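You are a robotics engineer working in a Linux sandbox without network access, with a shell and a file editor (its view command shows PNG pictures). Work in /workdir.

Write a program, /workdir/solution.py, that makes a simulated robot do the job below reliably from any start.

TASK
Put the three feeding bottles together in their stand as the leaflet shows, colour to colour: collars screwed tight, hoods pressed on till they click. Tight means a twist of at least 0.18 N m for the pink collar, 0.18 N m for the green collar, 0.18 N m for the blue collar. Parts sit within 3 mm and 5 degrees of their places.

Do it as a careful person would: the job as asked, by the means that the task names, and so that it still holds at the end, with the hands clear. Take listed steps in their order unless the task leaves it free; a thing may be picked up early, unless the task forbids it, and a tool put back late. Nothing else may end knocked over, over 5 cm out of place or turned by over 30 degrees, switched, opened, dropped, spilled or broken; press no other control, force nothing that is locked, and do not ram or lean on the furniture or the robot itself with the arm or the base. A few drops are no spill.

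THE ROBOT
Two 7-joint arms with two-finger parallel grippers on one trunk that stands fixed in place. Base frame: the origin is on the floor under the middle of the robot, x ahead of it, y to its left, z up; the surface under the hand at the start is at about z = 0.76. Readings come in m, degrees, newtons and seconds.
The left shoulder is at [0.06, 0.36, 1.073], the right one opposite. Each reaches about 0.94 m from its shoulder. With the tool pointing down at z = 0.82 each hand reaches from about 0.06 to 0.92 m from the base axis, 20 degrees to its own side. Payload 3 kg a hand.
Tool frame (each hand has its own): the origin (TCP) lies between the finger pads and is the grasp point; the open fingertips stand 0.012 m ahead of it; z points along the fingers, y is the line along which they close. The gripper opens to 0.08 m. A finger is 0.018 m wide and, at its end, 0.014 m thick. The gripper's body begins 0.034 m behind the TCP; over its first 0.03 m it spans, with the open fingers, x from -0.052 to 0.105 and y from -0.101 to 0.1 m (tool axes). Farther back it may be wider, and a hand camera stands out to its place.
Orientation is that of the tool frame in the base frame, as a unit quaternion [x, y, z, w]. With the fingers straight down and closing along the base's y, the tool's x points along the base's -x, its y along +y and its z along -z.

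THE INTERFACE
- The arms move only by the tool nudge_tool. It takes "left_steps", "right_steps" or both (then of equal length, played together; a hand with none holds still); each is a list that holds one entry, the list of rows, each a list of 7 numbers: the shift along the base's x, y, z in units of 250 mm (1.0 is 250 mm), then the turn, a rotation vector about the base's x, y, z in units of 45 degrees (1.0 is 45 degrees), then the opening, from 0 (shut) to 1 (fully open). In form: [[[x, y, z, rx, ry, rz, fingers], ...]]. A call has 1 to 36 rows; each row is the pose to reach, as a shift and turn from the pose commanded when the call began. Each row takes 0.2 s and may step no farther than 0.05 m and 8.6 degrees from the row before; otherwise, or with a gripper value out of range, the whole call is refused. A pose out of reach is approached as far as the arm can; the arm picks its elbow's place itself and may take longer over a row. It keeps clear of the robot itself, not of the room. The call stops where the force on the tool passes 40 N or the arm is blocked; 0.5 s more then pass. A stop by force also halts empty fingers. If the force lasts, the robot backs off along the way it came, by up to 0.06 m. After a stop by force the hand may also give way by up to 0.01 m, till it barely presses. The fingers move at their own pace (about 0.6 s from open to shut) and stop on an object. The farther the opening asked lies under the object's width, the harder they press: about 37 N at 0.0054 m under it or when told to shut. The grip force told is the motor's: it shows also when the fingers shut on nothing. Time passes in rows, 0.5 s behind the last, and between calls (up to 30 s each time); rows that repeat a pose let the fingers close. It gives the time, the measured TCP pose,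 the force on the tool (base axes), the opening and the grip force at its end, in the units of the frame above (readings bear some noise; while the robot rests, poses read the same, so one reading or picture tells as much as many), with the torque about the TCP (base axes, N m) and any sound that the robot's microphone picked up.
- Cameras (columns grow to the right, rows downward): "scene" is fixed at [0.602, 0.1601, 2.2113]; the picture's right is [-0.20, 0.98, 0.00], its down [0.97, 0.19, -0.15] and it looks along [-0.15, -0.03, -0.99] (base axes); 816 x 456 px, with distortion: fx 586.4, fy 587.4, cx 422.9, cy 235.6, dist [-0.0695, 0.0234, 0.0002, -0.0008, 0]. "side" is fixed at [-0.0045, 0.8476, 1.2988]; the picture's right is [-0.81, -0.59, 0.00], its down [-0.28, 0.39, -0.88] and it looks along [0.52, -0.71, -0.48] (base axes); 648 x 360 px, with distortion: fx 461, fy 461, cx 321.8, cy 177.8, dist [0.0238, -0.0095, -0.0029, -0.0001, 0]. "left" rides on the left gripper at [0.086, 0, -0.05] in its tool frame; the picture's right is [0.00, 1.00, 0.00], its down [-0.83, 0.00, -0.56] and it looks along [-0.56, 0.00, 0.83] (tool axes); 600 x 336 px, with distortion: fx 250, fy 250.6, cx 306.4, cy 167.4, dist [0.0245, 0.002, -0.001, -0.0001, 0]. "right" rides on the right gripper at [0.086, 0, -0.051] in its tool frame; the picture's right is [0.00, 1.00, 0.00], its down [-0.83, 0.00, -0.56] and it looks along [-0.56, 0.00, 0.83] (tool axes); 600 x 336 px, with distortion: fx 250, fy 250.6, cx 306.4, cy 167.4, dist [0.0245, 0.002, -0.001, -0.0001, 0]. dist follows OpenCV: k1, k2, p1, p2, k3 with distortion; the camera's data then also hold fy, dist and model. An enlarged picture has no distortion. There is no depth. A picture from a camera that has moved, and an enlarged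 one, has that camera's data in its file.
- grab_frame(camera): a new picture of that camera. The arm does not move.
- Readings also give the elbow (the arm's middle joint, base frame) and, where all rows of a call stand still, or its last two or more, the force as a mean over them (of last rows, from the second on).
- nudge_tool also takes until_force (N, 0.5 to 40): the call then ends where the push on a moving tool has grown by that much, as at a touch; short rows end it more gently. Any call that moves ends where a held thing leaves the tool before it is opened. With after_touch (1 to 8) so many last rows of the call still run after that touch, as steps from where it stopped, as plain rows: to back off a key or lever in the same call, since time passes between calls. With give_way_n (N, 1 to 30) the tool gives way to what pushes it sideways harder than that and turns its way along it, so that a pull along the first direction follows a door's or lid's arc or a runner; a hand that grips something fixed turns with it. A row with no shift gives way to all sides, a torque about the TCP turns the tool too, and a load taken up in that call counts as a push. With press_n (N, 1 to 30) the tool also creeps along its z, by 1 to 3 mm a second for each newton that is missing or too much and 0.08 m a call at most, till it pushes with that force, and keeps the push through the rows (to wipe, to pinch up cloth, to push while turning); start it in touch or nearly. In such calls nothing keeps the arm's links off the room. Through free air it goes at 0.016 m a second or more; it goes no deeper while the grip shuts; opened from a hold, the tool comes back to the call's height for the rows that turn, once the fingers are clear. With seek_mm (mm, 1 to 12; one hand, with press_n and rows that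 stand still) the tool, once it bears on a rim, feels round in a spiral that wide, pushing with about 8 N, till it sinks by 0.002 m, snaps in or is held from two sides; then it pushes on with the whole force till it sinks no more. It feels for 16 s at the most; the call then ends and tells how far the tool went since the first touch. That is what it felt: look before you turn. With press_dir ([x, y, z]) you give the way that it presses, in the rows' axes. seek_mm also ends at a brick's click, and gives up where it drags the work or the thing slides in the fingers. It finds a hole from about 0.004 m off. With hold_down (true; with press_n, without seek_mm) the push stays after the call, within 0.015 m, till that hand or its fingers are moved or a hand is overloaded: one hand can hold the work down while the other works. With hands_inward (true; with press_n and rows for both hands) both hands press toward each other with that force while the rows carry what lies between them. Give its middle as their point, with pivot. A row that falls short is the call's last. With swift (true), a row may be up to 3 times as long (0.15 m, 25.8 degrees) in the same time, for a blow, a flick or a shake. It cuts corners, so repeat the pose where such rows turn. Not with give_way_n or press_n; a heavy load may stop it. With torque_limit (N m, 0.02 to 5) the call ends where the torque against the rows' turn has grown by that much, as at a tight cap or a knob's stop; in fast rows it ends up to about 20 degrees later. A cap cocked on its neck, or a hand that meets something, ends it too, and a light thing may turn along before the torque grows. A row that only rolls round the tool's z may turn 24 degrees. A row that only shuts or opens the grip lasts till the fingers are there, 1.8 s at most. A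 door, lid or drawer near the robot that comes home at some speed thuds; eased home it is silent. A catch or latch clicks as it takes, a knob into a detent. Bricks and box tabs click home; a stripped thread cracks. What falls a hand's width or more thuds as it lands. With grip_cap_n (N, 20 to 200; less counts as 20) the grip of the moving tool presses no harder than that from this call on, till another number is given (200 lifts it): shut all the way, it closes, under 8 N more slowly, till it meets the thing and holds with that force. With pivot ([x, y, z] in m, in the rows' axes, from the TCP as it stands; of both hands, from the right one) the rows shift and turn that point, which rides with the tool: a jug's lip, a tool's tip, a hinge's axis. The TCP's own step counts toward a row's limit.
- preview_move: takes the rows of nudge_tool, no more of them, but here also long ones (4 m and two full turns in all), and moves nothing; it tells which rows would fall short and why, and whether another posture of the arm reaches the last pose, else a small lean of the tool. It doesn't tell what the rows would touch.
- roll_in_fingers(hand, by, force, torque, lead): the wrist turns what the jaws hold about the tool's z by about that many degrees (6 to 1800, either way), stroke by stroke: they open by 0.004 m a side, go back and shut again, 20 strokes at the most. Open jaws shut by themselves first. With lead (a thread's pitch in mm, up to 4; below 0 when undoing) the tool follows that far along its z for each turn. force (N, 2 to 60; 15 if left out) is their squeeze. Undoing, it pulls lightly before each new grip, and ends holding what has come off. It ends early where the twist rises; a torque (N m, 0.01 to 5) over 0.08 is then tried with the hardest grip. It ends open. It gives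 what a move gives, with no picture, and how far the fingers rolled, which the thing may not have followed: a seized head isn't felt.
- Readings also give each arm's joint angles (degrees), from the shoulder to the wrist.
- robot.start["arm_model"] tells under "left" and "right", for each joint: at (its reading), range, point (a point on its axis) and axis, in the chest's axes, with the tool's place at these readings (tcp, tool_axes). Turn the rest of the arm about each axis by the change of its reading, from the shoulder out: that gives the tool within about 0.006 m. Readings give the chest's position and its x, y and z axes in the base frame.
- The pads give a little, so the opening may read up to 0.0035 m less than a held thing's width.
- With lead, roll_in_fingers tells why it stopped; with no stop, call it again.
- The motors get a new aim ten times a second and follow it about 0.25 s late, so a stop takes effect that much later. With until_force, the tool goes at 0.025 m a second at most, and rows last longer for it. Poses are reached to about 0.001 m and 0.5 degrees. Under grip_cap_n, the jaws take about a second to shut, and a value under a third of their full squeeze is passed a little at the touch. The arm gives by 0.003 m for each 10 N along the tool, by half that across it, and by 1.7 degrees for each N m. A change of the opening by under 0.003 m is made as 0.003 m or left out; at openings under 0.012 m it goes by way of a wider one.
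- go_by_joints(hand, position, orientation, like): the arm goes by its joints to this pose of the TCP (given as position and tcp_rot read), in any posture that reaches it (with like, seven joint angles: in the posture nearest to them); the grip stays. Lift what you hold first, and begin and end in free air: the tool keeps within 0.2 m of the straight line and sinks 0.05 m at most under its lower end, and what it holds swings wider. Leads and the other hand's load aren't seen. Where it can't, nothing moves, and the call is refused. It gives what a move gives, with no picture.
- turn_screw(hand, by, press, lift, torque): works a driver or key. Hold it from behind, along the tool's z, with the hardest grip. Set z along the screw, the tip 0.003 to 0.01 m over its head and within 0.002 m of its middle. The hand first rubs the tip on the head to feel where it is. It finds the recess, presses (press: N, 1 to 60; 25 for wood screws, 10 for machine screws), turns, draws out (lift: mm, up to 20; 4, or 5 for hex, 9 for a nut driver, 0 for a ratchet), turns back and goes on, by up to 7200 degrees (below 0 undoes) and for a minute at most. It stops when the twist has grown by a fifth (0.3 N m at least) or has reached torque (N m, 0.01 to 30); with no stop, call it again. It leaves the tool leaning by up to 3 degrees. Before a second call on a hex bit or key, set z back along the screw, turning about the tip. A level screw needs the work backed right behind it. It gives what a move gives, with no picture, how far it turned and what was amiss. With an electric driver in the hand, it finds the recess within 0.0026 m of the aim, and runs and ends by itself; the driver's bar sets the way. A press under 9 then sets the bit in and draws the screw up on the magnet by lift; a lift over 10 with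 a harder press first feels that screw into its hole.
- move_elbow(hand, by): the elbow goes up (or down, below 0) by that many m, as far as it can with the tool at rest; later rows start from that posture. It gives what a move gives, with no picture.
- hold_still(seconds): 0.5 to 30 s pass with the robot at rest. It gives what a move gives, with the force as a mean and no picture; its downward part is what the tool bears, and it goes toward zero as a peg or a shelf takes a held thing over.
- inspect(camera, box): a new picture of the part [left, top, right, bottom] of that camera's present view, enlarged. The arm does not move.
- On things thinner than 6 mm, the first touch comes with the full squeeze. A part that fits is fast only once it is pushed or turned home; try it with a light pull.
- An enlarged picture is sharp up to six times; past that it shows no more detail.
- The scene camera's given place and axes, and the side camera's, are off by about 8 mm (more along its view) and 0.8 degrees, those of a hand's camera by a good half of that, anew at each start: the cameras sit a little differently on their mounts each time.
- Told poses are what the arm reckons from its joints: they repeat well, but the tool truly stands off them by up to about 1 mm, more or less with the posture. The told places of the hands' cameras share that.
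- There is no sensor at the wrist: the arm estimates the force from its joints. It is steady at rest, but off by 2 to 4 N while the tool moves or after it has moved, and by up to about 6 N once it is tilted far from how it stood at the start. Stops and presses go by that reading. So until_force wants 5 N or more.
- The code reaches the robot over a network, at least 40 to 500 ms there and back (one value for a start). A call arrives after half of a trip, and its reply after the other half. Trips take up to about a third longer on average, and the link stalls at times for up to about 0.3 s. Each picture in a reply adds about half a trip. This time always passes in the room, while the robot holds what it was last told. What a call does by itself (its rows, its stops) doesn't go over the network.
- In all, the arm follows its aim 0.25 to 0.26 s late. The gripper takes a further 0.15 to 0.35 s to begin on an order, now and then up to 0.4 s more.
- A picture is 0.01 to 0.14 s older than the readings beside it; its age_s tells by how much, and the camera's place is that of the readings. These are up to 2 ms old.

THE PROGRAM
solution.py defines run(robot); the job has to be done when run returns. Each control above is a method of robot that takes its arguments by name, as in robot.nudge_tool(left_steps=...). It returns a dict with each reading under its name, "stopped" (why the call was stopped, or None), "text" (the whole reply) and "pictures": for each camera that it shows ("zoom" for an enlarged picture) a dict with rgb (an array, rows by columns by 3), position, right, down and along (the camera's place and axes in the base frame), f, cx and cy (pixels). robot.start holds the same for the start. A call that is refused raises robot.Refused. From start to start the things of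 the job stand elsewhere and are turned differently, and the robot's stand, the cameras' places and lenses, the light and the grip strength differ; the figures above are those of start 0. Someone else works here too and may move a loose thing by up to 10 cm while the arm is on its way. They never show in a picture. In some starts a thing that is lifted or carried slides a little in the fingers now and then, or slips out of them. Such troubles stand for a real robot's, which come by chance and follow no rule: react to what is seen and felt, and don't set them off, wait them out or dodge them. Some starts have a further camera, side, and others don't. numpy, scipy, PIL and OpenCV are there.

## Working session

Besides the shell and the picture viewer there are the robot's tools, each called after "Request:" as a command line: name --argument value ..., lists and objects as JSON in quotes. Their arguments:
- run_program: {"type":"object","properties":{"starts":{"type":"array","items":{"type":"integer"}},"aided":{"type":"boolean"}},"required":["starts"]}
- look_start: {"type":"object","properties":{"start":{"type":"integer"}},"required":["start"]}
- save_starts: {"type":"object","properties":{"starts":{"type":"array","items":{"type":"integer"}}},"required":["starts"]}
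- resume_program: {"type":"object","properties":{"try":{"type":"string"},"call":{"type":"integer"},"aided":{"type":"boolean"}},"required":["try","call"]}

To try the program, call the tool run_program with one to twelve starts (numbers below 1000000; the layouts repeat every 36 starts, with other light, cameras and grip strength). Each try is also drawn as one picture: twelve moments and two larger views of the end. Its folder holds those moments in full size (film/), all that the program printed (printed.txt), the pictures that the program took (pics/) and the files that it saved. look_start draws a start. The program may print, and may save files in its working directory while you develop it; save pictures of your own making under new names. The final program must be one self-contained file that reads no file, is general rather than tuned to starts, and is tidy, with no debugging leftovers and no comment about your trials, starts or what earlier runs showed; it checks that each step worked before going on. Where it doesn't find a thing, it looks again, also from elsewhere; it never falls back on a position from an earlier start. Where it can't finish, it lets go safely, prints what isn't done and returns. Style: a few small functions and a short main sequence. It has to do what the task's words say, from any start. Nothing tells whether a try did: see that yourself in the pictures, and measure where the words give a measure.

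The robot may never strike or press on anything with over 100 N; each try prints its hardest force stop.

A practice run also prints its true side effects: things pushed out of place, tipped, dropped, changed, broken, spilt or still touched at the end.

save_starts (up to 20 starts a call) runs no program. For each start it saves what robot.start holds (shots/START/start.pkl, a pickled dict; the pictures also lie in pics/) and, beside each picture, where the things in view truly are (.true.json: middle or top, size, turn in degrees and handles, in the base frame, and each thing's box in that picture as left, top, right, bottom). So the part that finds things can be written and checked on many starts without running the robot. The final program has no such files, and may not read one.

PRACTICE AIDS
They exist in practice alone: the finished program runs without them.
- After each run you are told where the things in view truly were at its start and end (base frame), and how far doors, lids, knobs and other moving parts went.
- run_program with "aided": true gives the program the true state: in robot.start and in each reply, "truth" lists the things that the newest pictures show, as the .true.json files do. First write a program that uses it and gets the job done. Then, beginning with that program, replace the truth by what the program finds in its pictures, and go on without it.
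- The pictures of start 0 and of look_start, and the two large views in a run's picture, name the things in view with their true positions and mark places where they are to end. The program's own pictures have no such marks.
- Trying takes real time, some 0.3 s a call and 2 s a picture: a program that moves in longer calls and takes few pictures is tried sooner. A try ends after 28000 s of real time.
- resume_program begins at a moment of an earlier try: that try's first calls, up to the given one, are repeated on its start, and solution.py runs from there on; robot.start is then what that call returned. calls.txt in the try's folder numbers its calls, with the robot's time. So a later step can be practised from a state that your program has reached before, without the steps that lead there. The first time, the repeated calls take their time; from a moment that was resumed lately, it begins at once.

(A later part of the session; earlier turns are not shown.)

```bash
cd /workdir; cat src/i_plan.py src/j_skills.py
```

```text
@dataclass(frozen=True)
class Handling:
    """How a kind of part is gripped and where it belongs (m and N)."""
    tips: float  # the lowest height on the part to which the fingers may reach
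    opening: float  # of the jaws before and after the grip
    width: float  # that the jaws read when they hold it
    squeeze: float
    seat: float  # height of its foot over the table when it is in place
    clear: float  # how far over that it is free of what it goes into
    enough: float  # how far over that it may stop and still have gone in
    drop: float = 0.0  # how far over its place it is let go


HANDLING = {"bottle": Handling(0.1, 0.062, 0.039, 30, 0.01, 0.022, 0.012),
            "tube": Handling(0.0885, 0.054, 0.0375, 20, 0.025, 0.1, 0.025, 0.013),
            "teat": Handling(0.01, 0.046, 0.021, 20, 0.122, 0.005, 0.003),
            "collar": Handling(0.0125, 0.064, 0.0455, 200, 0.1135, 0.053, 0.0095),
            "hood": Handling(0.013, 0.07, 0.0525, 200, 0.125, 0.041, 0.0055)}
LEANS = (0, 15, -15, 30, -30, 40, -40, 50, -50, 60, -60, 70, -70, 80, -80, 90, -90)
YAWS = range(0, 360, 15)
SEAT = TABLE + HANDLING["collar"].seat
PITCH = 0.003
GRIP = 0.0255
TWIST_STROKE = 30
TIGHT = 0.35


def slant_cost(frames):
    """Cost of leaning the hand, forward or (far more) sideways."""
    return 2 * np.arccos(np.clip(-frames[:, 2, 2], -1, 1)) ** 2 + 15 * frames[:, 2, 1] ** 2


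def grips(arm, room, part, leans, steep=0.7):
    """For each lean of the hand against the part's axis, the best pose that grips the part."""
    how, aims = HANDLING[part.kind], np.array(list(itertools.product(YAWS, leans)))
    frames = part.frame @ np.array([pointing(*aim) for aim in aims])
    aims, frames = aims[-frames[:, 2, 2] > steep], frames[-frames[:, 2, 2] > steep]
    if not len(aims):
        return {}
    heights = how.tips + 0.008 * np.cos(np.radians(aims[:, 1:])) + 0.009 * np.abs(np.sin(np.radians(aims[:, 1:])))
    places = part.at(heights) - 0.004 * frames[:, :, 2]
    fingertips = places[:, 2] + (frames[:, 2] @ np.vstack(hand_shape(how.opening)[:2]).T).min(1)
    places[:, 2] += np.clip(TABLE + 0.0045 - fingertips, 0, 0.004)
    poses = ranked(arm, room, places, frames, how.opening, slant_cost(frames), max(0.06, how.clear + 0.03))
    return {aims[pose.number, 1]: pose for pose in poses[::-1]}


def stem_grips(arm, room, tube):
    """Poses that grip a lying tube by its stem; jaws that stand askew turn it as they shut."""
    poses = []
    for skew, opening, heights in ((0, 0.026, (0.058, 0.045, 0.032, 0.02)), (30, 0.036, (0.048, 0.035, 0.022)), (55, 0.054, (0.036, 0.028))):
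        aims = np.array(list(itertools.product({skew, -skew, 180 + skew, 180 - skew}, (0, 20, -20, 35, -35), heights, (0.005, 0.009))))
        frames = np.array([pointing(azimuth(tube.frame[:, 2]) + yaw, tilt) for yaw, tilt in aims[:, :2]])
        costs = slant_cost(frames) + skew / 15 + 30 * (0.058 - aims[:, 2]) + 400 * (aims[:, 3] - 0.005)
        poses += ranked(arm, room, tube.at(aims[:, 2:3]) - aims[:, 3:] * frames[:, :, 2], frames, opening, costs, 0.06)[:1]
    return poses


def destination(bench, part, colour):
    """The part as it is to stand on a stack."""
    return replace(part, place=np.append(bench.stacks[colour][-1].middle()[:2], TABLE + HANDLING[part.kind].seat), frame=np.eye(3))


def any_ways(bench, part, room):
    """Ways (cost, arm, grip) to take a part at all, such that it can be set upright if it should be; the best first."""
    ways = [(pose.cost, arm, pose) for arm in bench.arms for pose in grips(arm, room, part, LEANS).values()]
    if part.kind == "tube":
        ways += [(pose.cost, arm, pose) for arm in bench.arms for pose in stem_grips(arm, room, part)]
    elif part.lean() > 30:
        ways = [(cost + resting_slant(part.within(pose.place, pose.frame), pose.opening)[0] / 2, arm, pose) for cost, arm, pose in ways]
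    return sorted(ways, key=lambda way: way[0])


def direct_ways(bench, part, colour):
    """Ways (cost, arm, grip) to take a part such that the same hand can put it on a stack, the best first."""
    goal, ways = destination(bench, part, colour), []
    goal.place = goal.place + HANDLING[part.kind].drop * UP
    here, there = bench.room(part), bench.room(part, *bench.stacks[colour])
    for arm in bench.arms if part.kind == "tube" or part.lean() < 30 else ():
        picks = grips(arm, here, part, LEANS)
        seats = grips(arm, there, goal, list(picks), 0.3) if picks else {}
        ways += [(picks[lean].cost + seat.cost, arm, picks[lean]) for lean, seat in seats.items()]
    return sorted(ways, key=lambda way: way[0])


def foreseen(bench, kind):
    """The bench as it will be when the parts of a kind are put on."""
    later = copy.copy(bench)
    later.loose = [part for part in bench.loose if KINDS.index(part.kind) >= KINDS.index(kind)]
    later.stacks = {colour: stack + [seated(k, stack) for k in KINDS[len(stack) - 1:KINDS.index(kind) + 1]] for colour, stack in bench.stacks.items()}
    return later


def standing_poses(bench, arm, colour):
    """Poses in which the arm's load stands in its place on a stack, the best first."""
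    how, level = HANDLING[arm.load.kind], pointing(0)
    frames = np.array([turn(np.radians(yaw) * UP) @ aligning(level @ arm.load.frame[:, 2], UP) @ level for yaw in YAWS])
    places = destination(bench, arm.load, colour).place + how.drop * UP - frames @ arm.load.place
    return ranked(arm, bench.room(*bench.stacks[colour]), places, frames, how.opening, slant_cost(frames), how.clear + 0.03)


def open_spots(bench, radius, keep_off):
    """Places on the table with room round them and so far from the stand's middle, those within easy reach of both arms first."""
    free = np.uint8(bench.open_table() & (np.linalg.norm(GRID - bench.rings()[1].place[:2], axis=2) > keep_off))
    free = cv2.erode(free * ~bench.doubted, np.ones((11, 11))) * (sum(footprint(thing, free.shape, CORNER) for thing in bench.things()) == 0)
    room = cv2.distanceTransform(np.uint8(free), cv2.DIST_L2, 5) * CELL
    scores = (room > radius + 0.008) * (1 + np.minimum(room, radius + 0.04) - 0.15 * np.linalg.norm(GRID - [0.42, 0.1], axis=2))
    while scores.max() > 0:
        row, column = np.unravel_index(scores.argmax(), scores.shape)
        yield GRID[row, column]
        cv2.circle(scores, (int(column), int(row)), 12, 0, -1)


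def settled(part):
    """The part as it will come to rest on the table."""
    lean = min(RESTS[part.kind], key=lambda rest: abs(rest - part.lean()))
    rest, = resting(part.kind, part.colour, [lean], [azimuth(part.frame[:, 2])])
    return replace(rest, place=rest.place + part.middle() * LEVEL)


def resting_slant(load, opening, most=70):
    """Cost, lean and height of the hand as it best sets a load down: upright if that can be, else lying."""
    options, rests, play = [], RESTS[load.kind], 7 if load.kind == "bottle" else 20
    for tilt in range(-most, most + 1):
        part, hand = load.placed(np.zeros(3), pointing(0, tilt)), np.vstack(hand_shape(opening)) @ pointing(0, tilt)[2]
        low = np.vstack(part.pieces())[:, 2].min() - 0.001
        drop = max(0, 0.006 + low - hand.min())
        misfit = min(((part.lean() - rest) / play) ** 2 + (rest - rests[0]) / 9 for rest in rests)
        options.append((misfit + 200 * drop + abs(tilt) / 400, tilt, TABLE + drop - low))
    return min(options)


def resting_poses(bench, arm, most):
    """Ways (cost, pose) to lay the arm's load down, with the hand leant so far at most, where it will be easy to take."""
    load, opening, options = arm.load, min(0.08, arm.width() + 0.018), []
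    _, tilt, z = resting_slant(load, opening, most)
    frames, rest = np.array([pointing(yaw, tilt) for yaw in range(0, 360, 45)]), settled(load.placed(np.zeros(3), pointing(0, tilt)))
    radius, lies = np.linalg.norm((np.vstack(rest.pieces()) - rest.middle())[:, :2], axis=1).max(), rest.lean() > 30
    later, colour = foreseen(bench, load.kind), load.colour if load.colour in COLOURS else bench.rings()[1].colour
    for spot in itertools.islice(open_spots(bench, radius, 0.13 if load.kind == "hood" else 0), 10):
        poses = ranked(arm, bench.room(), np.c_[spot - (frames @ load.middle())[:, :2], np.full(8, z)], frames, opening, rise=0.06)
        for pose in poses[:6 if lies else 1]:
            ways = direct_ways(later, settled(load.placed(pose.place, pose.frame)), colour)
            options.append((0.3 * pose.cost + (ways[0][0] if ways else 20), pose))
        if options and min(cost for cost, _ in options) < (3.3 if lies else 0.9):
            break
    return options


def screw_stroke(bench, colour):
    """The arm, first pose and angle of the best stroke for turning a collar."""
    room, collar, options = bench.room(*bench.stacks[colour]), bench.stacks[colour][-1], []
    for arm in bench.arms:
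        for pose in grips(arm, room, replace(collar, frame=np.eye(3)), [0]).values():
            postures = np.tile(pose.posture, (20, 1))
            postures[:, 6] = (arm.chain.low[6] + arm.chain.high[6]) / 2 + arm.inward * np.radians(np.arange(-142.5, 150, 15))
            frames, margins = arm.chain.forward(postures)[3], room.margin(arm, postures, pose.opening)
            for first, count in itertools.product(range(16), (4, 6, 8, 11)):
                if first + count < 20 and margins[first:first + count + 1].min() > 0.003:
                    cost = pose.cost - count / 4 - 100 * min(0.012, margins[first:first + count + 1].min()) + abs(first + count / 2 - 9.5) / 20
                    options.append((cost, arm, replace(pose, frame=pointing(azimuth(-frames[first, :, 0])), posture=postures[first]), 15 * count))
    if not options:
        raise Trouble(f"no hand can turn the {collar}")
    return min(options, key=lambda option: option[0])[1:]


def side_holds(bench, room, helper, colour):
    """Poses in which a hand, slanting in clear of the neighbours, holds a bottle by its body."""
    middle, bottle = bench.rings()[1], bench.stacks[colour][1]
    row, end = middle.frame[:, 0], (bench.stacks[colour][0].place - middle.place) @ middle.frame[:, 0] / 0.086
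    yaws = azimuth(row) + np.array(YAWS)
    aims = [(yaw, tilt) for yaw in yaws for tilt in (50, 55) if abs(heading(yaw) @ row) < 0.1 or end * heading(yaw) @ row < -0.1]
    places = [bottle.at(0.0665 + 0.0016 * (tilt - 50)) - 0.012 * heading(yaw) for yaw, tilt in aims]
    frames = [pointing(*aim) for aim in aims]
    return [pose for swivel in (0, -0.5, -0.8, -1.1) for pose in ranked(helper, room, places, frames, 0.072, rise=0.12, swivel=swivel)]


def tightening_way(bench, colour, *without):
    """The best way (cost, helper, hold, arm, grip) for one hand to hold a bottle while the other twists its collar."""
    room, ways = bench.room(*without, *(part for stack in bench.stacks.values() for part in stack[1:])), []
    places, frames = [bench.stacks[colour][-1].at(GRIP)] * len(YAWS), [bench.rings()[1].frame @ pointing(yaw) for yaw in YAWS]
    for helper, arm in itertools.permutations(bench.arms):
        holds = side_holds(bench, room, helper, colour)
        for grip in ranked(arm, room, places, frames, HANDLING["collar"].opening, rise=0.1):
            if not arm.chain.low[6] + 0.1 < grip.posture[6] + arm.inward * np.radians(TWIST_STROKE) < arm.chain.high[6] - 0.1:
                continue
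            low, high = balls(arm, np.array([grip.posture, drawn_back(arm, grip).posture]))[:, None]
            for hold in holds:
                facing = np.degrees(np.angle(complex(*grip.frame[:2, 0]) / complex(*hold.frame[:2, 2]))) - TWIST_STROKE / 2
                if abs(facing) < 31:
                    others = balls(helper, hold.posture[None])
                    gap = min(apart(low[:, :6], others)[0], apart(low, others[:, :6])[0], apart(high, others)[0] + 0.01)
                    ways += [(hold.cost + grip.cost + abs(facing) / 50 + 0.02 / gap, helper, hold, arm, grip)] if gap > 0.003 else []
    room = bench.room(*without)
    for cost, helper, hold, arm, grip in sorted(ways, key=lambda way: way[0])[:25]:
        moves = (helper, hold, helper.keep_off), (arm, grip, balls(helper, hold.posture[None]))
        if all(route(hand, room, others, hand.home, drawn_back(hand, pose))[1] <= 0 for hand, pose, others in moves):
            return cost, helper, hold, arm, grip
    return (np.inf,)
def pick(bench, arm, part, grip):
    """Takes a loose part, following it by eye on the way down."""
    bench.go(arm, shifted(arm, grip, 0.2 * UP))
    wide = bench.confirm(arm)
    arm.jaws(grip.opening)
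    arm.glide(grip.place + 0.055 * UP, grip.frame)
    close, lies = arm.look(part), 30 < part.lean() < 150 or np.vstack(part.pieces())[:, 2].min() > TABLE + 0.004
    seen, = fit(fit([part], [wide, close], FLOATS if lies else SLIDES), [close], reach=0.005)
    if seen.match < 0.35:
        raise Trouble(f"the {part} is not seen where it was")
    spin = seen.frame @ part.frame.T
    place, frame = spin @ (grip.place - part.place) + seen.place, turn(Rotation.from_matrix(spin).as_rotvec() * UP) @ grip.frame
    arm.glide(place + 0.04 * UP, frame)
    if arm.glide(place, frame, pace=0.005, until_force=10)["stopped"]:
        raise Trouble(f"the fingers met something at the {part}")
    arm.jaws(0, grip_cap_n=HANDLING[part.kind].squeeze)
    if arm.width() < 0.004:
        raise Trouble(f"the fingers missed the {part}")
    arm.hold(seen)
    bench.loose.remove(part)
    rise(arm, 0.15 if part.kind == "bottle" else 0.2)
    if arm.swings:
        arm.check_load(arm.look())


def let_go(arm, opening):
    """Opens the jaws and gives the load as it was let go."""
    part, arm.load = arm.held(), None
    arm.jaws(opening)
    return part


def lay_down(bench, arm):
    """Puts the load on an open spot of the table."""
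    options = resting_poses(bench, arm, 70) or resting_poses(bench, arm, 30)
    if not options:
        raise Trouble(f"there is no room to put the {arm.load} down")
    pose = min(options, key=lambda option: option[0])[1]
    bench.go(arm, shifted(arm, pose, 0.16 * UP))
    planned = arm.held()
    arm.check_load(bench.confirm(arm))
    if abs(arm.held().lean() - planned.lean()) > 15:
        raise Trouble(f"the {arm.load} has swung in the fingers")
    arm.glide(pose.place + 0.035 * UP, pose.frame)
    arm.touch(pose.place)
    part = settled(let_go(arm, pose.opening))
    rise(arm, 0.06)
    bench.loose += fit([part], [arm.look(part)], reach=0.015)
    rise(arm, 0.14)


def empty_hands(bench):
    for arm in bench.arms:
        if arm.load:
            lay_down(bench, arm)


def take_anyhow(bench, part):
    """Takes a part by whatever grip there is room for; a neighbour that hems it in is set aside first."""
    empty_hands(bench)
    ways = any_ways(bench, part, bench.room(part))
    if not ways or ways[0][0] > 6:
        for neighbour in sorted(bench.loose, key=lambda other: np.linalg.norm(other.middle() - part.middle()))[1:5]:
            freed, moves = any_ways(bench, part, bench.room(part, neighbour)), any_ways(bench, neighbour, bench.room(neighbour))
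            if freed and moves and (not ways or max(freed[0][0], moves[0][0]) < ways[0][0] - 2):
                pick(bench, moves[0][1], neighbour, moves[0][2])
                lay_down(bench, moves[0][1])
                ways = any_ways(bench, part, bench.room(part))
                break
    if not ways:
        raise Trouble(f"no hand can get at the {part}")
    pick(bench, ways[0][1], part, ways[0][2])
    return ways[0][1]


def make_room(bench):
    """Sets aside the parts that bottles in the stand would hem in."""
    for part in list(bench.loose):
        if part.kind != "bottle" and part in bench.loose:
            later = any_ways(bench, part, foreseen(bench, part.kind).room(part))
            if not later or later[0][0] > 3.5:
                bottles = [other for other in bench.loose if other.kind == "bottle"]
                early = any_ways(bench, part, bench.room(part, *bottles))
                if early and (not later or early[0][0] < later[0][0] - 1.5):
                    lay_down(bench, take_anyhow(bench, part))


def fetch(bench, kind, colour):
    """Gets a part into a hand such that it can go on a stack, and gives that arm."""
    for _ in range(4):
        arm = next((arm for arm in bench.arms if arm.load), None)
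        if not arm:
            parts = [part for part in bench.loose if suits(part, kind, colour)]
            if not parts:
                raise Trouble(f"no {kind} for the {colour} bottle is to be seen")
            ways = [(*way, part) for part in parts for way in direct_ways(bench, part, colour)[:1] if way[0] < 5]
            if ways:
                _, arm, grip, part = min(ways, key=lambda way: way[0])
                pick(bench, arm, part, grip)
            else:
                arm = take_anyhow(bench, min(parts, key=lambda part: min((way[0] for way in any_ways(bench, part, bench.room(part))), default=99)))
        well_held = suits(arm.load, kind, colour) and arm.width() > 0.6 * HANDLING[kind].width and (kind == "tube" or not arm.swings)
        if well_held and any(pose.cost < 6 for pose in standing_poses(bench, arm, colour)):
            return arm
        lay_down(bench, arm)
    raise Trouble(f"the {kind} cannot be held as the {colour} bottle needs it")


def note_top(bench, colour, view):
    """Sees exactly where the top of a stack is."""
    stack = bench.stacks[colour]
    known = [landmark_of(stack)] if stack[1:] else bench.rings()
    seen = fit(known, [view if stack[1:] else view.hiding(bench.stacked())], reach=0.005)
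    if seen[0].match < 0.4:
        raise Trouble(f"the {stack[-1]} is not seen where it was")
    if stack[1:]:
        stack[-1] = replace(stack[-1], place=stack[-1].place + seen[0].place - known[0].place)
    else:
        bench.note_stand(seen)


def line_up(bench, arm, colour):
    """Brings the load, upright, just over a stack."""
    how, poses = HANDLING[arm.load.kind], standing_poses(bench, arm, colour)
    if not poses:
        raise Trouble(f"the {arm.load} cannot be brought to the {colour} bottle")
    bench.go(arm, shifted(arm, poses[0], (how.clear + 0.07) * UP))
    view = bench.confirm(arm)
    for rounds in range(4):
        if not arm.check_load(view) or arm.held().lean() > 15:
            break
        frame = aligning(arm.held().frame[:, 2], UP) @ arm.pose()[1]
        place = destination(bench, arm.load, colour).place - frame @ arm.load.place
        if rounds and np.linalg.norm((place - arm.pose()[0]) * LEVEL) < 0.004:
            return arm.glide(place + (how.clear + 0.008) * UP, frame)
        arm.glide(place + (how.clear + 0.025) * UP, frame)
        view = arm.look(arm.held(), *(bench.rings() if arm.load.kind == "bottle" else [landmark_of(bench.stacks[colour])]))
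        note_top(bench, colour, view)
    raise Trouble(f"the {arm.load} does not stay put in the fingers")


def excess(arm):
    """How far the load stands over its seat."""
    return arm.held().place[2] - TABLE - HANDLING[arm.load.kind].seat


def lower(arm):
    """Lowers the load till it is in its place, or for a collar on its thread; where it catches, it is felt in."""
    kind, how = arm.load.kind, HANDLING[arm.load.kind]
    arm.touch(arm.pose()[0] - (excess(arm) - (how.drop or -0.003)) * UP)
    if excess(arm) > how.enough:
        arm.check_load(arm.look(arm.held()))
    if excess(arm) > how.enough and kind == "collar":
        for angle in (-20, 20):
            arm.press(12, angle)
    if excess(arm) > how.enough and kind not in TINTS:
        arm.press(10, seek_mm=5)
    if excess(arm) > how.enough:
        raise Trouble(f"the {arm.load} does not go home")


def snap(arm, ring):
    """Presses the hood in hand down till it clicks, keeping it over the ring's middle."""
    for force in (24, 27, 30, 30):
        arm.press(force, rows=10, shift=(ring.place - arm.held().place) * LEVEL, torque_limit=2)
        if arm.clicked:
            return
    raise Trouble(f"the {arm.load} did not click")


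def verify(bench, arm, colour):
    """Looks at the part last put on a stack."""
    stack = bench.stacks[colour]
    landmark = landmark_of(stack)
    top = np.append(landmark.place[:2], np.vstack(landmark.pieces())[:, 2].max())
    aims = np.array(list(itertools.product(YAWS, (0, 0.04, 0.08))))
    places = [top + 0.08 * UP - back * heading(yaw) for yaw, back in aims]
    for pose in ranked(arm, bench.room(), places, [pointing(yaw) for yaw in aims[:, 0]], arm.opening, 10 * aims[:, 1])[:1]:
        bench.go(arm, pose)
    seen, = fit([landmark], [arm.look(landmark)])
    shift = seen.place - landmark.place
    if seen.match < 0.4 or np.linalg.norm(shift) > 0.005:
        doubtful = stack.pop() if stack[-1].kind in TINTS else stack[-1]
        raise Trouble(f"the {doubtful} does not sit right over the {stack[0]}")
    stack[-1] = replace(stack[-1], place=stack[-1].place + shift)


def add(kind, bench, colour):
    """Puts the next part on a stack."""
    arm = fetch(bench, kind, colour)
    line_up(bench, arm, colour)
    lower(arm)
    stack = bench.stacks[colour]
    if kind == "hood":
        snap(arm, stack[0])
    part = let_go(arm, HANDLING[kind].opening)
    stack.append(destination(bench, part, colour) if kind not in ("collar", "hood") else seated(kind, stack))
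    if kind == "collar":
        stack[-1].place[2] = part.place[2]
    rise(arm, 0.08)
    if kind != "collar":
        verify(bench, arm, colour)


def straighten(bench, colour):
    """Sets a bottle upright that leans in its ring."""
    stack, bottle = bench.stacks[colour], bench.leaning[colour]
    height = max(0.108, np.vstack([piece for part in stack for piece in part.pieces()])[:, 2].max() - TABLE - 0.042)
    room, frames = bench.room(*stack), [bottle.frame @ pointing(yaw) for yaw in YAWS]
    ways = [(pose.cost, arm, pose) for arm in bench.arms for pose in ranked(arm, room, [bottle.at(height)] * len(YAWS), frames, 0.072, rise=0.1)]
    if not ways:
        raise Trouble(f"no hand can get at the {bottle}")
    _, arm, grip = min(ways, key=lambda way: way[0])
    bench.go(arm, shifted(arm, grip, 0.1 * bottle.frame[:, 2]))
    arm.jaws(grip.opening)
    arm.touch(grip.place)
    arm.jaws(0, grip_cap_n=30)
    arm.glide(seated("bottle", stack).at(height + 0.001), aligning(bottle.frame[:, 2], UP) @ grip.frame, pace=0.004, until_force=20)
    arm.jaws(grip.opening)
    rise(arm, 0.1)
```

```bash
cd /workdir; cat src/k_screw.py src/m_main.py; cat dev_log.py dev_drop.py sh.sh mk.sh mkdrop.sh
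```

```text
def take_collar(arm, collar, frame):
    """Shuts the jaws on the collar's upper step; their width tells if it stands higher or lower than was thought."""
    for _ in range(7):
        arm.glide(collar.at(GRIP), frame)
        arm.jaws(0, grip_cap_n=HANDLING["collar"].squeeze)
        if 0.043 < arm.width() < 0.0495:
            return
        collar.place[2] = max(SEAT, collar.place[2] + np.interp(arm.width(), (0.03, 0.043, 0.0495), (-0.004, -0.001, 0.0015)))
        arm.jaws(HANDLING["collar"].opening)
    raise Trouble(f"the fingers get no hold on the {collar}")


def release_collar(arm, turn_back):
    arm.jaws(HANDLING["collar"].opening)
    arm.nudge(0.002 * UP, turn_back * UP, rows=1 + int(turn_back / 22))


def run_down(bench, colour):
    """Runs a collar down its thread with one hand, pushing so that the bottle does not turn along."""
    empty_hands(bench)
    arm, start, angle = screw_stroke(bench, colour)
    collar, spare = bench.stacks[colour][-1], 0
    bench.go(arm, shifted(arm, start, 0.08 * UP))
    bench.confirm(arm)
    arm.jaws(start.opening)
    arm.glide(collar.at(GRIP + 0.004), start.frame)
    for _ in range(2000 // angle):
        take_collar(arm, collar, start.frame)
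        arm.press(20, -angle, rows=angle // 15, torque_limit=1.0)
        place, frame = arm.pose()
        swept = np.degrees(Rotation.from_matrix(frame @ start.frame.T).magnitude())
        spare = spare + swept if collar.place[2] < SEAT + 0.001 else 0
        collar.place[2] = max(SEAT, min(collar.place[2] - PITCH * swept / 360, place[2] - GRIP + 0.0032))
        release_collar(arm, swept if spare < 300 else 0)
        if spare >= 300:
            collar.worked = 1
            return rise(arm, 0.08)
    raise Trouble(f"the {collar} does not screw down")


def clear_lane(bench, colour):
    """Sets aside a part that lies where a hand has to go to hold a bottle, and gives the best way to tighten its collar."""
    cost, *way = tightening_way(bench, colour)
    for part in sorted(bench.loose, key=lambda part: np.linalg.norm(part.place - bench.stacks[colour][0].place))[:2]:
        if cost > 3 and tightening_way(bench, colour, part)[0] < cost - 1:
            lay_down(bench, take_anyhow(bench, part))
            cost, *way = tightening_way(bench, colour)
    if not way:
        raise Trouble(f"no hand can hold the {colour} bottle")
    return way


def hold_bottle(bench, helper, hold, bottle):
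    """Comes down beside a bottle, goes in and grips its body."""
    bench.go(helper, drawn_back(helper, hold))
    bench.confirm(helper)
    helper.jaws(hold.opening)
    helper.glide(hold.place - 0.03 * hold.frame[:, 2], hold.frame)
    if helper.glide(hold.place, hold.frame, pace=0.005, until_force=12)["stopped"]:
        raise Trouble(f"the hand met something at the {bottle}")
    helper.jaws(0, grip_cap_n=200)
    if helper.width() < 0.045:
        raise Trouble(f"the fingers get no hold on the {bottle}")


def twist(arm, helper):
    """Turns the gripped collar till it resists, lets it go, and gives the twist that both arms felt (N m)."""
    arm.press(25, rows=4, torque_limit=2)
    if not arm.press(25, -TWIST_STROKE, rows=TWIST_STROKE // 2, torque_limit=0.45)["stopped"]:
        release_collar(arm, TWIST_STROKE)
        return 0.0
    arm.press(25, rows=4, torque_limit=2)
    arm.press(25, -3.5, torque_limit=2)
    loaded = arm.read("wrist_torque")[2] - helper.read("wrist_torque")[2]
    release_collar(arm, 0)
    return (loaded - arm.read("wrist_torque")[2] + helper.read("wrist_torque")[2]) / 2


def tighten(bench, colour):
    """Twists a collar tight while the other hand holds the bottle."""
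    empty_hands(bench)
    helper, hold, arm, grip = clear_lane(bench, colour)
    collar = bench.stacks[colour][-1]
    hold_bottle(bench, helper, hold, bench.stacks[colour][1])
    travel(arm, helper, bench.room(), drawn_back(arm, grip))
    arm.jaws(grip.opening)
    arm.glide(collar.at(GRIP + 0.03), grip.frame)
    for _ in range(25):
        take_collar(arm, collar, grip.frame)
        felt = twist(arm, helper)
        if felt > TIGHT:
            break
    withdraw(bench)
    if felt <= TIGHT or collar.place[2] > SEAT + 0.0025:
        raise Trouble(f"the {collar} does not get tight on its seat")
    collar.worked = 2
    print(f"The {collar} is tight at {felt:.2f} N m.")


def back_off(arm):
    """Takes a hand up out of the work; it lets go of all but a load."""
    if arm.opening == 0 and not arm.load:
        arm.jaws(arm.width() + 0.018)
    place, frame = arm.pose()
    if place[2] < 1.0 + 0.03 * bool(arm.load):
        arm.nudge(0.03 * (UP if arm.load else -frame[:, 2]), rows=3)
        rise(arm, 0.1)


def withdraw(bench):
    """Takes the hands, the upper one first, to their homes."""
    for arm in sorted(bench.arms, key=lambda arm: -arm.pose()[0][2]):
        back_off(arm)
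        bench.park(arm)
STEPS = {"place in its ring": partial(add, "bottle"), "vent tube": partial(add, "tube"), "teat": partial(add, "teat"),
         "collar": partial(add, "collar"), "screwed-down collar": run_down, "tight collar": tighten, "hood": partial(add, "hood")}


def recover(bench):
    """Frees the hands, takes them out of the work and looks at the table anew."""
    for arm in bench.arms:
        if arm.load:
            with contextlib.suppress(Trouble):
                back_off(arm)
                lay_down(bench, arm)
    withdraw(bench)
    bench.survey()
    empty_hands(bench)


def next_job(bench):
    """Stage and colour of the earliest step that is left and has not failed too often."""
    jobs = zip(map(bench.stage, COLOURS), COLOURS)
    return min((job for job in jobs if job[0] < len(STEPS) and bench.troubles[job] < 6), default=None)


def work(bench):
    """Does the leaflet's steps in their order, each for all three bottles, going by what is seen to be done."""
    if not bench.busy and bench.troubles[None] < 4:
        make_room(bench)
    while job := next_job(bench):
        bench.turn_to(job)
        list(STEPS.values())[job[0]](bench, job[1])


def run(robot):
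    bench = Bench(robot)
    for _ in range(30):
        try:
            recover(bench)
            if leaning := [colour for colour in bench.leaning if bench.troubles[colour] < 3]:
                bench.troubles[leaning[0]] += 1
                straighten(bench, leaning[0])
            elif next_job(bench):
                work(bench)
            else:
                break
        except (Trouble, robot.Refused) as trouble:
            print(f"Trouble: {trouble}.")
            bench.troubles[bench.busy] += 1
            bench.turn_to(bench.busy)
    for step in (withdraw, empty_hands, withdraw):
        with contextlib.suppress(Trouble, robot.Refused):
            step(bench)
    for colour in COLOURS:
        for name in list(STEPS)[bench.stage(colour):][:1]:
            print(f"Not done: the {colour} bottle lacks its {name} and all that comes after.")


import pickle, time, traceback, sys
LOG, TRACE, STATE = [], [], {}
def _plain(x):
    if isinstance(x, Thing): return dict(vars(x))
    return x
def _state(b):
    return dict(table=b.table, fixtures=[_plain(t) for t in b.fixtures], loose=[_plain(t) for t in b.loose], stacks={c: [_plain(t) for t in s] for c, s in b.stacks.items()},
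                mounts=[a.mount.copy() for a in b.arms], woods=[a.wood for a in b.arms], loads=[_plain(a.load) for a in b.arms], swings=[a.swings for a in b.arms], openings=[a.opening for a in b.arms])
def say(*a):
    b = STATE["bench"]; TRACE.append("%4d %6.1f " % (STATE.get("calls", 0), b.arms[0].readings["clock"]) + " ".join(str(np.round(x, 4).tolist()) if isinstance(x, (np.ndarray, float)) else str(x) for x in a))
_init = Bench.__init__
def init(self, robot):
    _init(self, robot); STATE["bench"] = self
Bench.__init__ = init
_look = Arm.look
def look(self, *things):
    v = _look(self, *things); STATE["calls"] = STATE.get("calls", 0) + 1
    LOG.append(dict(side=self.side, pose=self.pose(), q=self.posture(), width=self.width(), load=_plain(self.load), state=_state(STATE["bench"]), call=STATE["calls"],
                    things=[_plain(t) for t in things], who=sys._getframe(1).f_code.co_name, truth=STATE.pop("truth", None)))
    say("look", len(LOG) - 1, self.side, LOG[-1]["who"]); return v
Arm.look = look
_order = Arm.order
def order(self, control, **kw):
    try:
        return _order(self, control, **kw)
    finally:
        r = self.readings; STATE["calls"] = STATE.get("calls", 0) + 1
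        STATE.setdefault("states", {})[STATE["calls"]] = pickle.dumps(_state(STATE["bench"]))
        f = sys._getframe(1)
        while f.f_code.co_name in ("nudge", "glide", "swing", "travel"): f = f.f_back
        say(" ", self.side[0], f.f_code.co_name, {k: v for k, v in kw.items() if k in ("press_n", "seek_mm", "torque_limit")} or "", self.read("position"), "F", self.read("contact_force"), "Tz", float(self.read("wrist_torque")[2]), float(STATE["bench"].other(self).read("wrist_torque")[2]) if "press_n" in kw else "", "w", self.width(),
            (r["stopped"] or "")[:90], *[l[:150] for l in r["text"].split("\n") if "heard" in l or "seek" in l or "short" in l], "q", self.read("joint angles").round().astype(int).tolist())
Arm.order = order
_fit = fit
def fit(things, views, freedom=SLIDES, reach=0.008, mount=None):
    out = _fit(things, views, freedom, reach, mount); who = sys._getframe(1).f_code.co_name
    if who not in ("find", "find_stand"):
        say("   fit", who, things[0], "moved", ((out[0].middle() - things[0].middle()) * 1000).round(1), "turned %.1f" % np.degrees(np.arccos(np.clip(out[0].frame[:, 2] @ things[0].frame[:, 2], -1, 1))), "match %.2f" % out[0].match, out[0].middle())
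    return out
def _traced(fn):
    def inner(*a, **k):
        say("==", fn.__name__, *[str(x) if not isinstance(x, (Pose, Arm)) else ("cost %.1f open %.3f" % (x.cost, x.opening) if isinstance(x, Pose) else x.side) for x in a if isinstance(x, (str, Thing, Arm, Pose))])
        try: return fn(*a, **k)
        except Trouble as t:
            if not getattr(t, "told", 0): say("!!", t); t.told = 1
            raise
    inner.__name__ = fn.__name__
    return inner
for _n in ("pick", "lay_down", "add", "run_down", "recover", "make_room", "line_up", "lower", "verify", "tighten", "hold_bottle", "straighten", "snap"): globals()[_n] = _traced(globals()[_n])
STEPS = {n: partial(add, *f.args) if isinstance(f, partial) else globals()[f.__name__] for n, f in STEPS.items()}
def restore(b, s):
    T = lambda d: d and Thing(**{k: np.array(v) if isinstance(v, list) else v for k, v in d.items()})
    b.table = tuple(np.array(x) for x in s["table"]); b.fixtures = [T(d) for d in s["fixtures"]]; b.loose = [T(d) for d in s["loose"]]; b.stacks = {c: [T(d) for d in v] for c, v in s["stacks"].items()}
    for a, m, w, l, o in zip(b.arms, s["mounts"], s["woods"], s["loads"], s["openings"]): a.mount, a.wood, a.load, a.opening = np.array(m), np.float32(w), T(l), o
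    for a, l in zip(b.arms, s.get('swings', (0, 0))): a.swings = l
_run = run
def run(robot):
    t0 = time.time()
    try:
        globals().get("dev_run", _run)(robot)
    except Exception:
        print(traceback.format_exc()[-400:])
    finally:
        b = STATE["bench"]
        pickle.dump(dict(log=LOG, things=[_plain(t) for t in b.things()], table=b.table, mounts=[a.mount for a in b.arms], states=STATE.get("states")), open("log.pkl", "wb"))
        open("trace.txt", "w").write("\n".join(TRACE) + "\n")
        print("real", round(time.time() - t0), "sim", b.arms[0].readings["clock"])


import random
_swing, _pick2 = Arm.swing, pick
PLAN = {k: random.randrange(3) for k in DROP_KINDS}
def pick(bench, arm, part, grip):
    _pick2(bench, arm, part, grip)
    PLAN[part.kind] = PLAN.get(part.kind, -1) - 1
    STATE["drop"] = PLAN[part.kind] == -1
def swing(self, pose):
    if not (self.load and STATE.pop("drop", 0)): return _swing(self, pose)
    f = random.choice((0, 0, random.random(), random.random(), random.random()))
    if f:
        q = self.posture() * (1 - f) + pose.posture * f; _, _, p, R = self.chain.forward(q[None]); _swing(self, Pose(p[0], R[0], q))
    say("DROP", self.load, "%.2f" % f, self.held().middle(), "lean %.0f" % self.held().lean())
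    lost, self.load = self.load, None
    self.jaws(self.width() + 0.006)
    raise Trouble(f"DROP {lost}")
Arm.swing = swing
#!/bin/sh
# sh.sh RUN from to [width]: trace between two call numbers, compact
awk -v a=$2 -v b=$3 '$1>=a && $1<=b' runs/$1/trace.txt | sed 's/stopped in row \([0-9]*\).*as was asked/STOP/; s/ q \[.*//; s/fit //; s/moved //; s/turned/t/; s/match/m/; s/, /,/g; s/Tz [-0-9.]* *[-0-9.]* w/w/' | grep -v " look \| park \| go " | tr -s ' ' | cut -d' ' -f2,4- | cut -c1-${4:-140}
#!/bin/sh
# mk.sh [RUN CALL]: dev build; with RUN CALL resumes there and runs dev_stop.py
./build.sh lib.py
if [ -n "$1" ]; then (cat lib.py dev_log.py; python3 resume.py $1 $2; cat dev_resume.py dev_stop.py) > solution.py; else cat lib.py dev_log.py > solution.py; fi
python3 -c "import solution"
#!/bin/sh
# dev build with deliberate drops: mkdrop.sh '"bottle","tube"'
./build.sh lib.py; (cat lib.py dev_log.py; echo "DROP_KINDS = ($1,)"; cat dev_drop.py) > solution.py; python3 -c "import solution"
```

```bash
cd /workdir; for s in 48 49 50 51 52 53; do echo "--- $s"; grep '!!\|DROP' runs/030_start$s/trace.txt | grep -v '!! DROP' | cut -c1-110 | awk '{k=$0; sub(/^ *[0-9]+ +[0-9.]+ /,"",k); if(k!=p) print; else n++; p=k} END{print "repeats",n}'; done
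```

```text
--- 48
  73  124.2 DROP pink bottle 0.88 [0.4962, 0.1605, 0.9243] lean 0
 136  231.9 DROP tube 0.00 [0.4502, 0.2583, 0.9723] lean 81
 164  283.3 !! the blue bottle is not seen where it was
 273  475.4 !! the pink bottle is not seen where it was
 308  537.9 !! the tube does not stay put in the fingers
 369  653.3 DROP teat 0.00 [0.6466, -0.0618, 0.9818] lean 0
 466  807.1 DROP green collar 0.00 [0.4283, -0.107, 0.9697] lean 0
 775 1363.5 DROP pink hood 0.83 [0.535, 0.0758, 1.0145] lean 0
repeats 
--- 49
  74  126.3 DROP pink bottle 0.91 [0.4671, 0.1837, 0.9235] lean 0
  88  146.5 !! no hand can get at the pink bottle
 302  539.0 DROP green collar 0.03 [0.3429, 0.0353, 0.9719] lean 0
 501  913.8 DROP green hood 0.92 [0.4979, 0.0556, 1.0186] lean 0
 513  930.6 !! no hand can get at the green hood
repeats 8
--- 50
  55   96.8 DROP green bottle 0.79 [0.4548, 0.0996, 0.9305] lean 0
 173  291.8 DROP tube 0.35 [0.4645, 0.0634, 1.0154] lean 71
 235  399.9 !! no tube for the pink bottle is to be seen
 394  650.0 DROP teat 0.89 [0.4582, 0.0855, 0.9854] lean 0
 447  735.9 DROP blue collar 0.47 [0.4435, -0.0517, 0.991] lean 0
 469  767.2 !! no hand can get at the blue collar
repeats 9
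--- 51
  55   93.2 DROP green bottle 0.16 [0.3993, 0.2534, 0.9619] lean 0
  80  128.9 !! there is no free way for the arm
repeats 57
--- 52
  76  149.9 DROP pink bottle 0.81 [0.4341, 0.2453, 0.928] lean 0
 172  339.1 !! there is no free way for the arm
 205  402.5 DROP tube 0.00 [0.3453, 0.3683, 0.9738] lean 81
 276  543.2 !! the tube is not seen where it was
 303  593.6 !! the green bottle is not seen where it was
 346  676.7 !! the tube slipped out of the fingers
 385  743.9 !! the green bottle is not seen where it was
 477  931.0 !! the pink bottle is not seen where it was
 519 1012.2 !! the tube slipped out of the fingers
 543 1055.0 !! no tube for the pink bottle is to be seen
 657 1267.4 DROP teat 0.30 [0.5703, -0.0574, 0.9831] lean 0
 728 1395.2 !! the green collar slipped out of the fingers
 750 1432.7 !! no hand can get at the green collar
repeats 14
--- 53
  55   92.0 DROP green bottle 0.00 [0.5704, 0.5287, 0.9663] lean 0
 115  178.3 DROP tube 0.00 [0.3782, 0.4195, 0.9681] lean 73
 153  238.0 !! the blue bottle is not seen where it was
 238  381.9 !! the green bottle is not seen where it was
 337  550.4 !! no tube for the pink bottle is to be seen
 487  783.1 DROP teat 0.00 [0.6441, -0.1276, 0.9824] lean 0
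repeats 6
```

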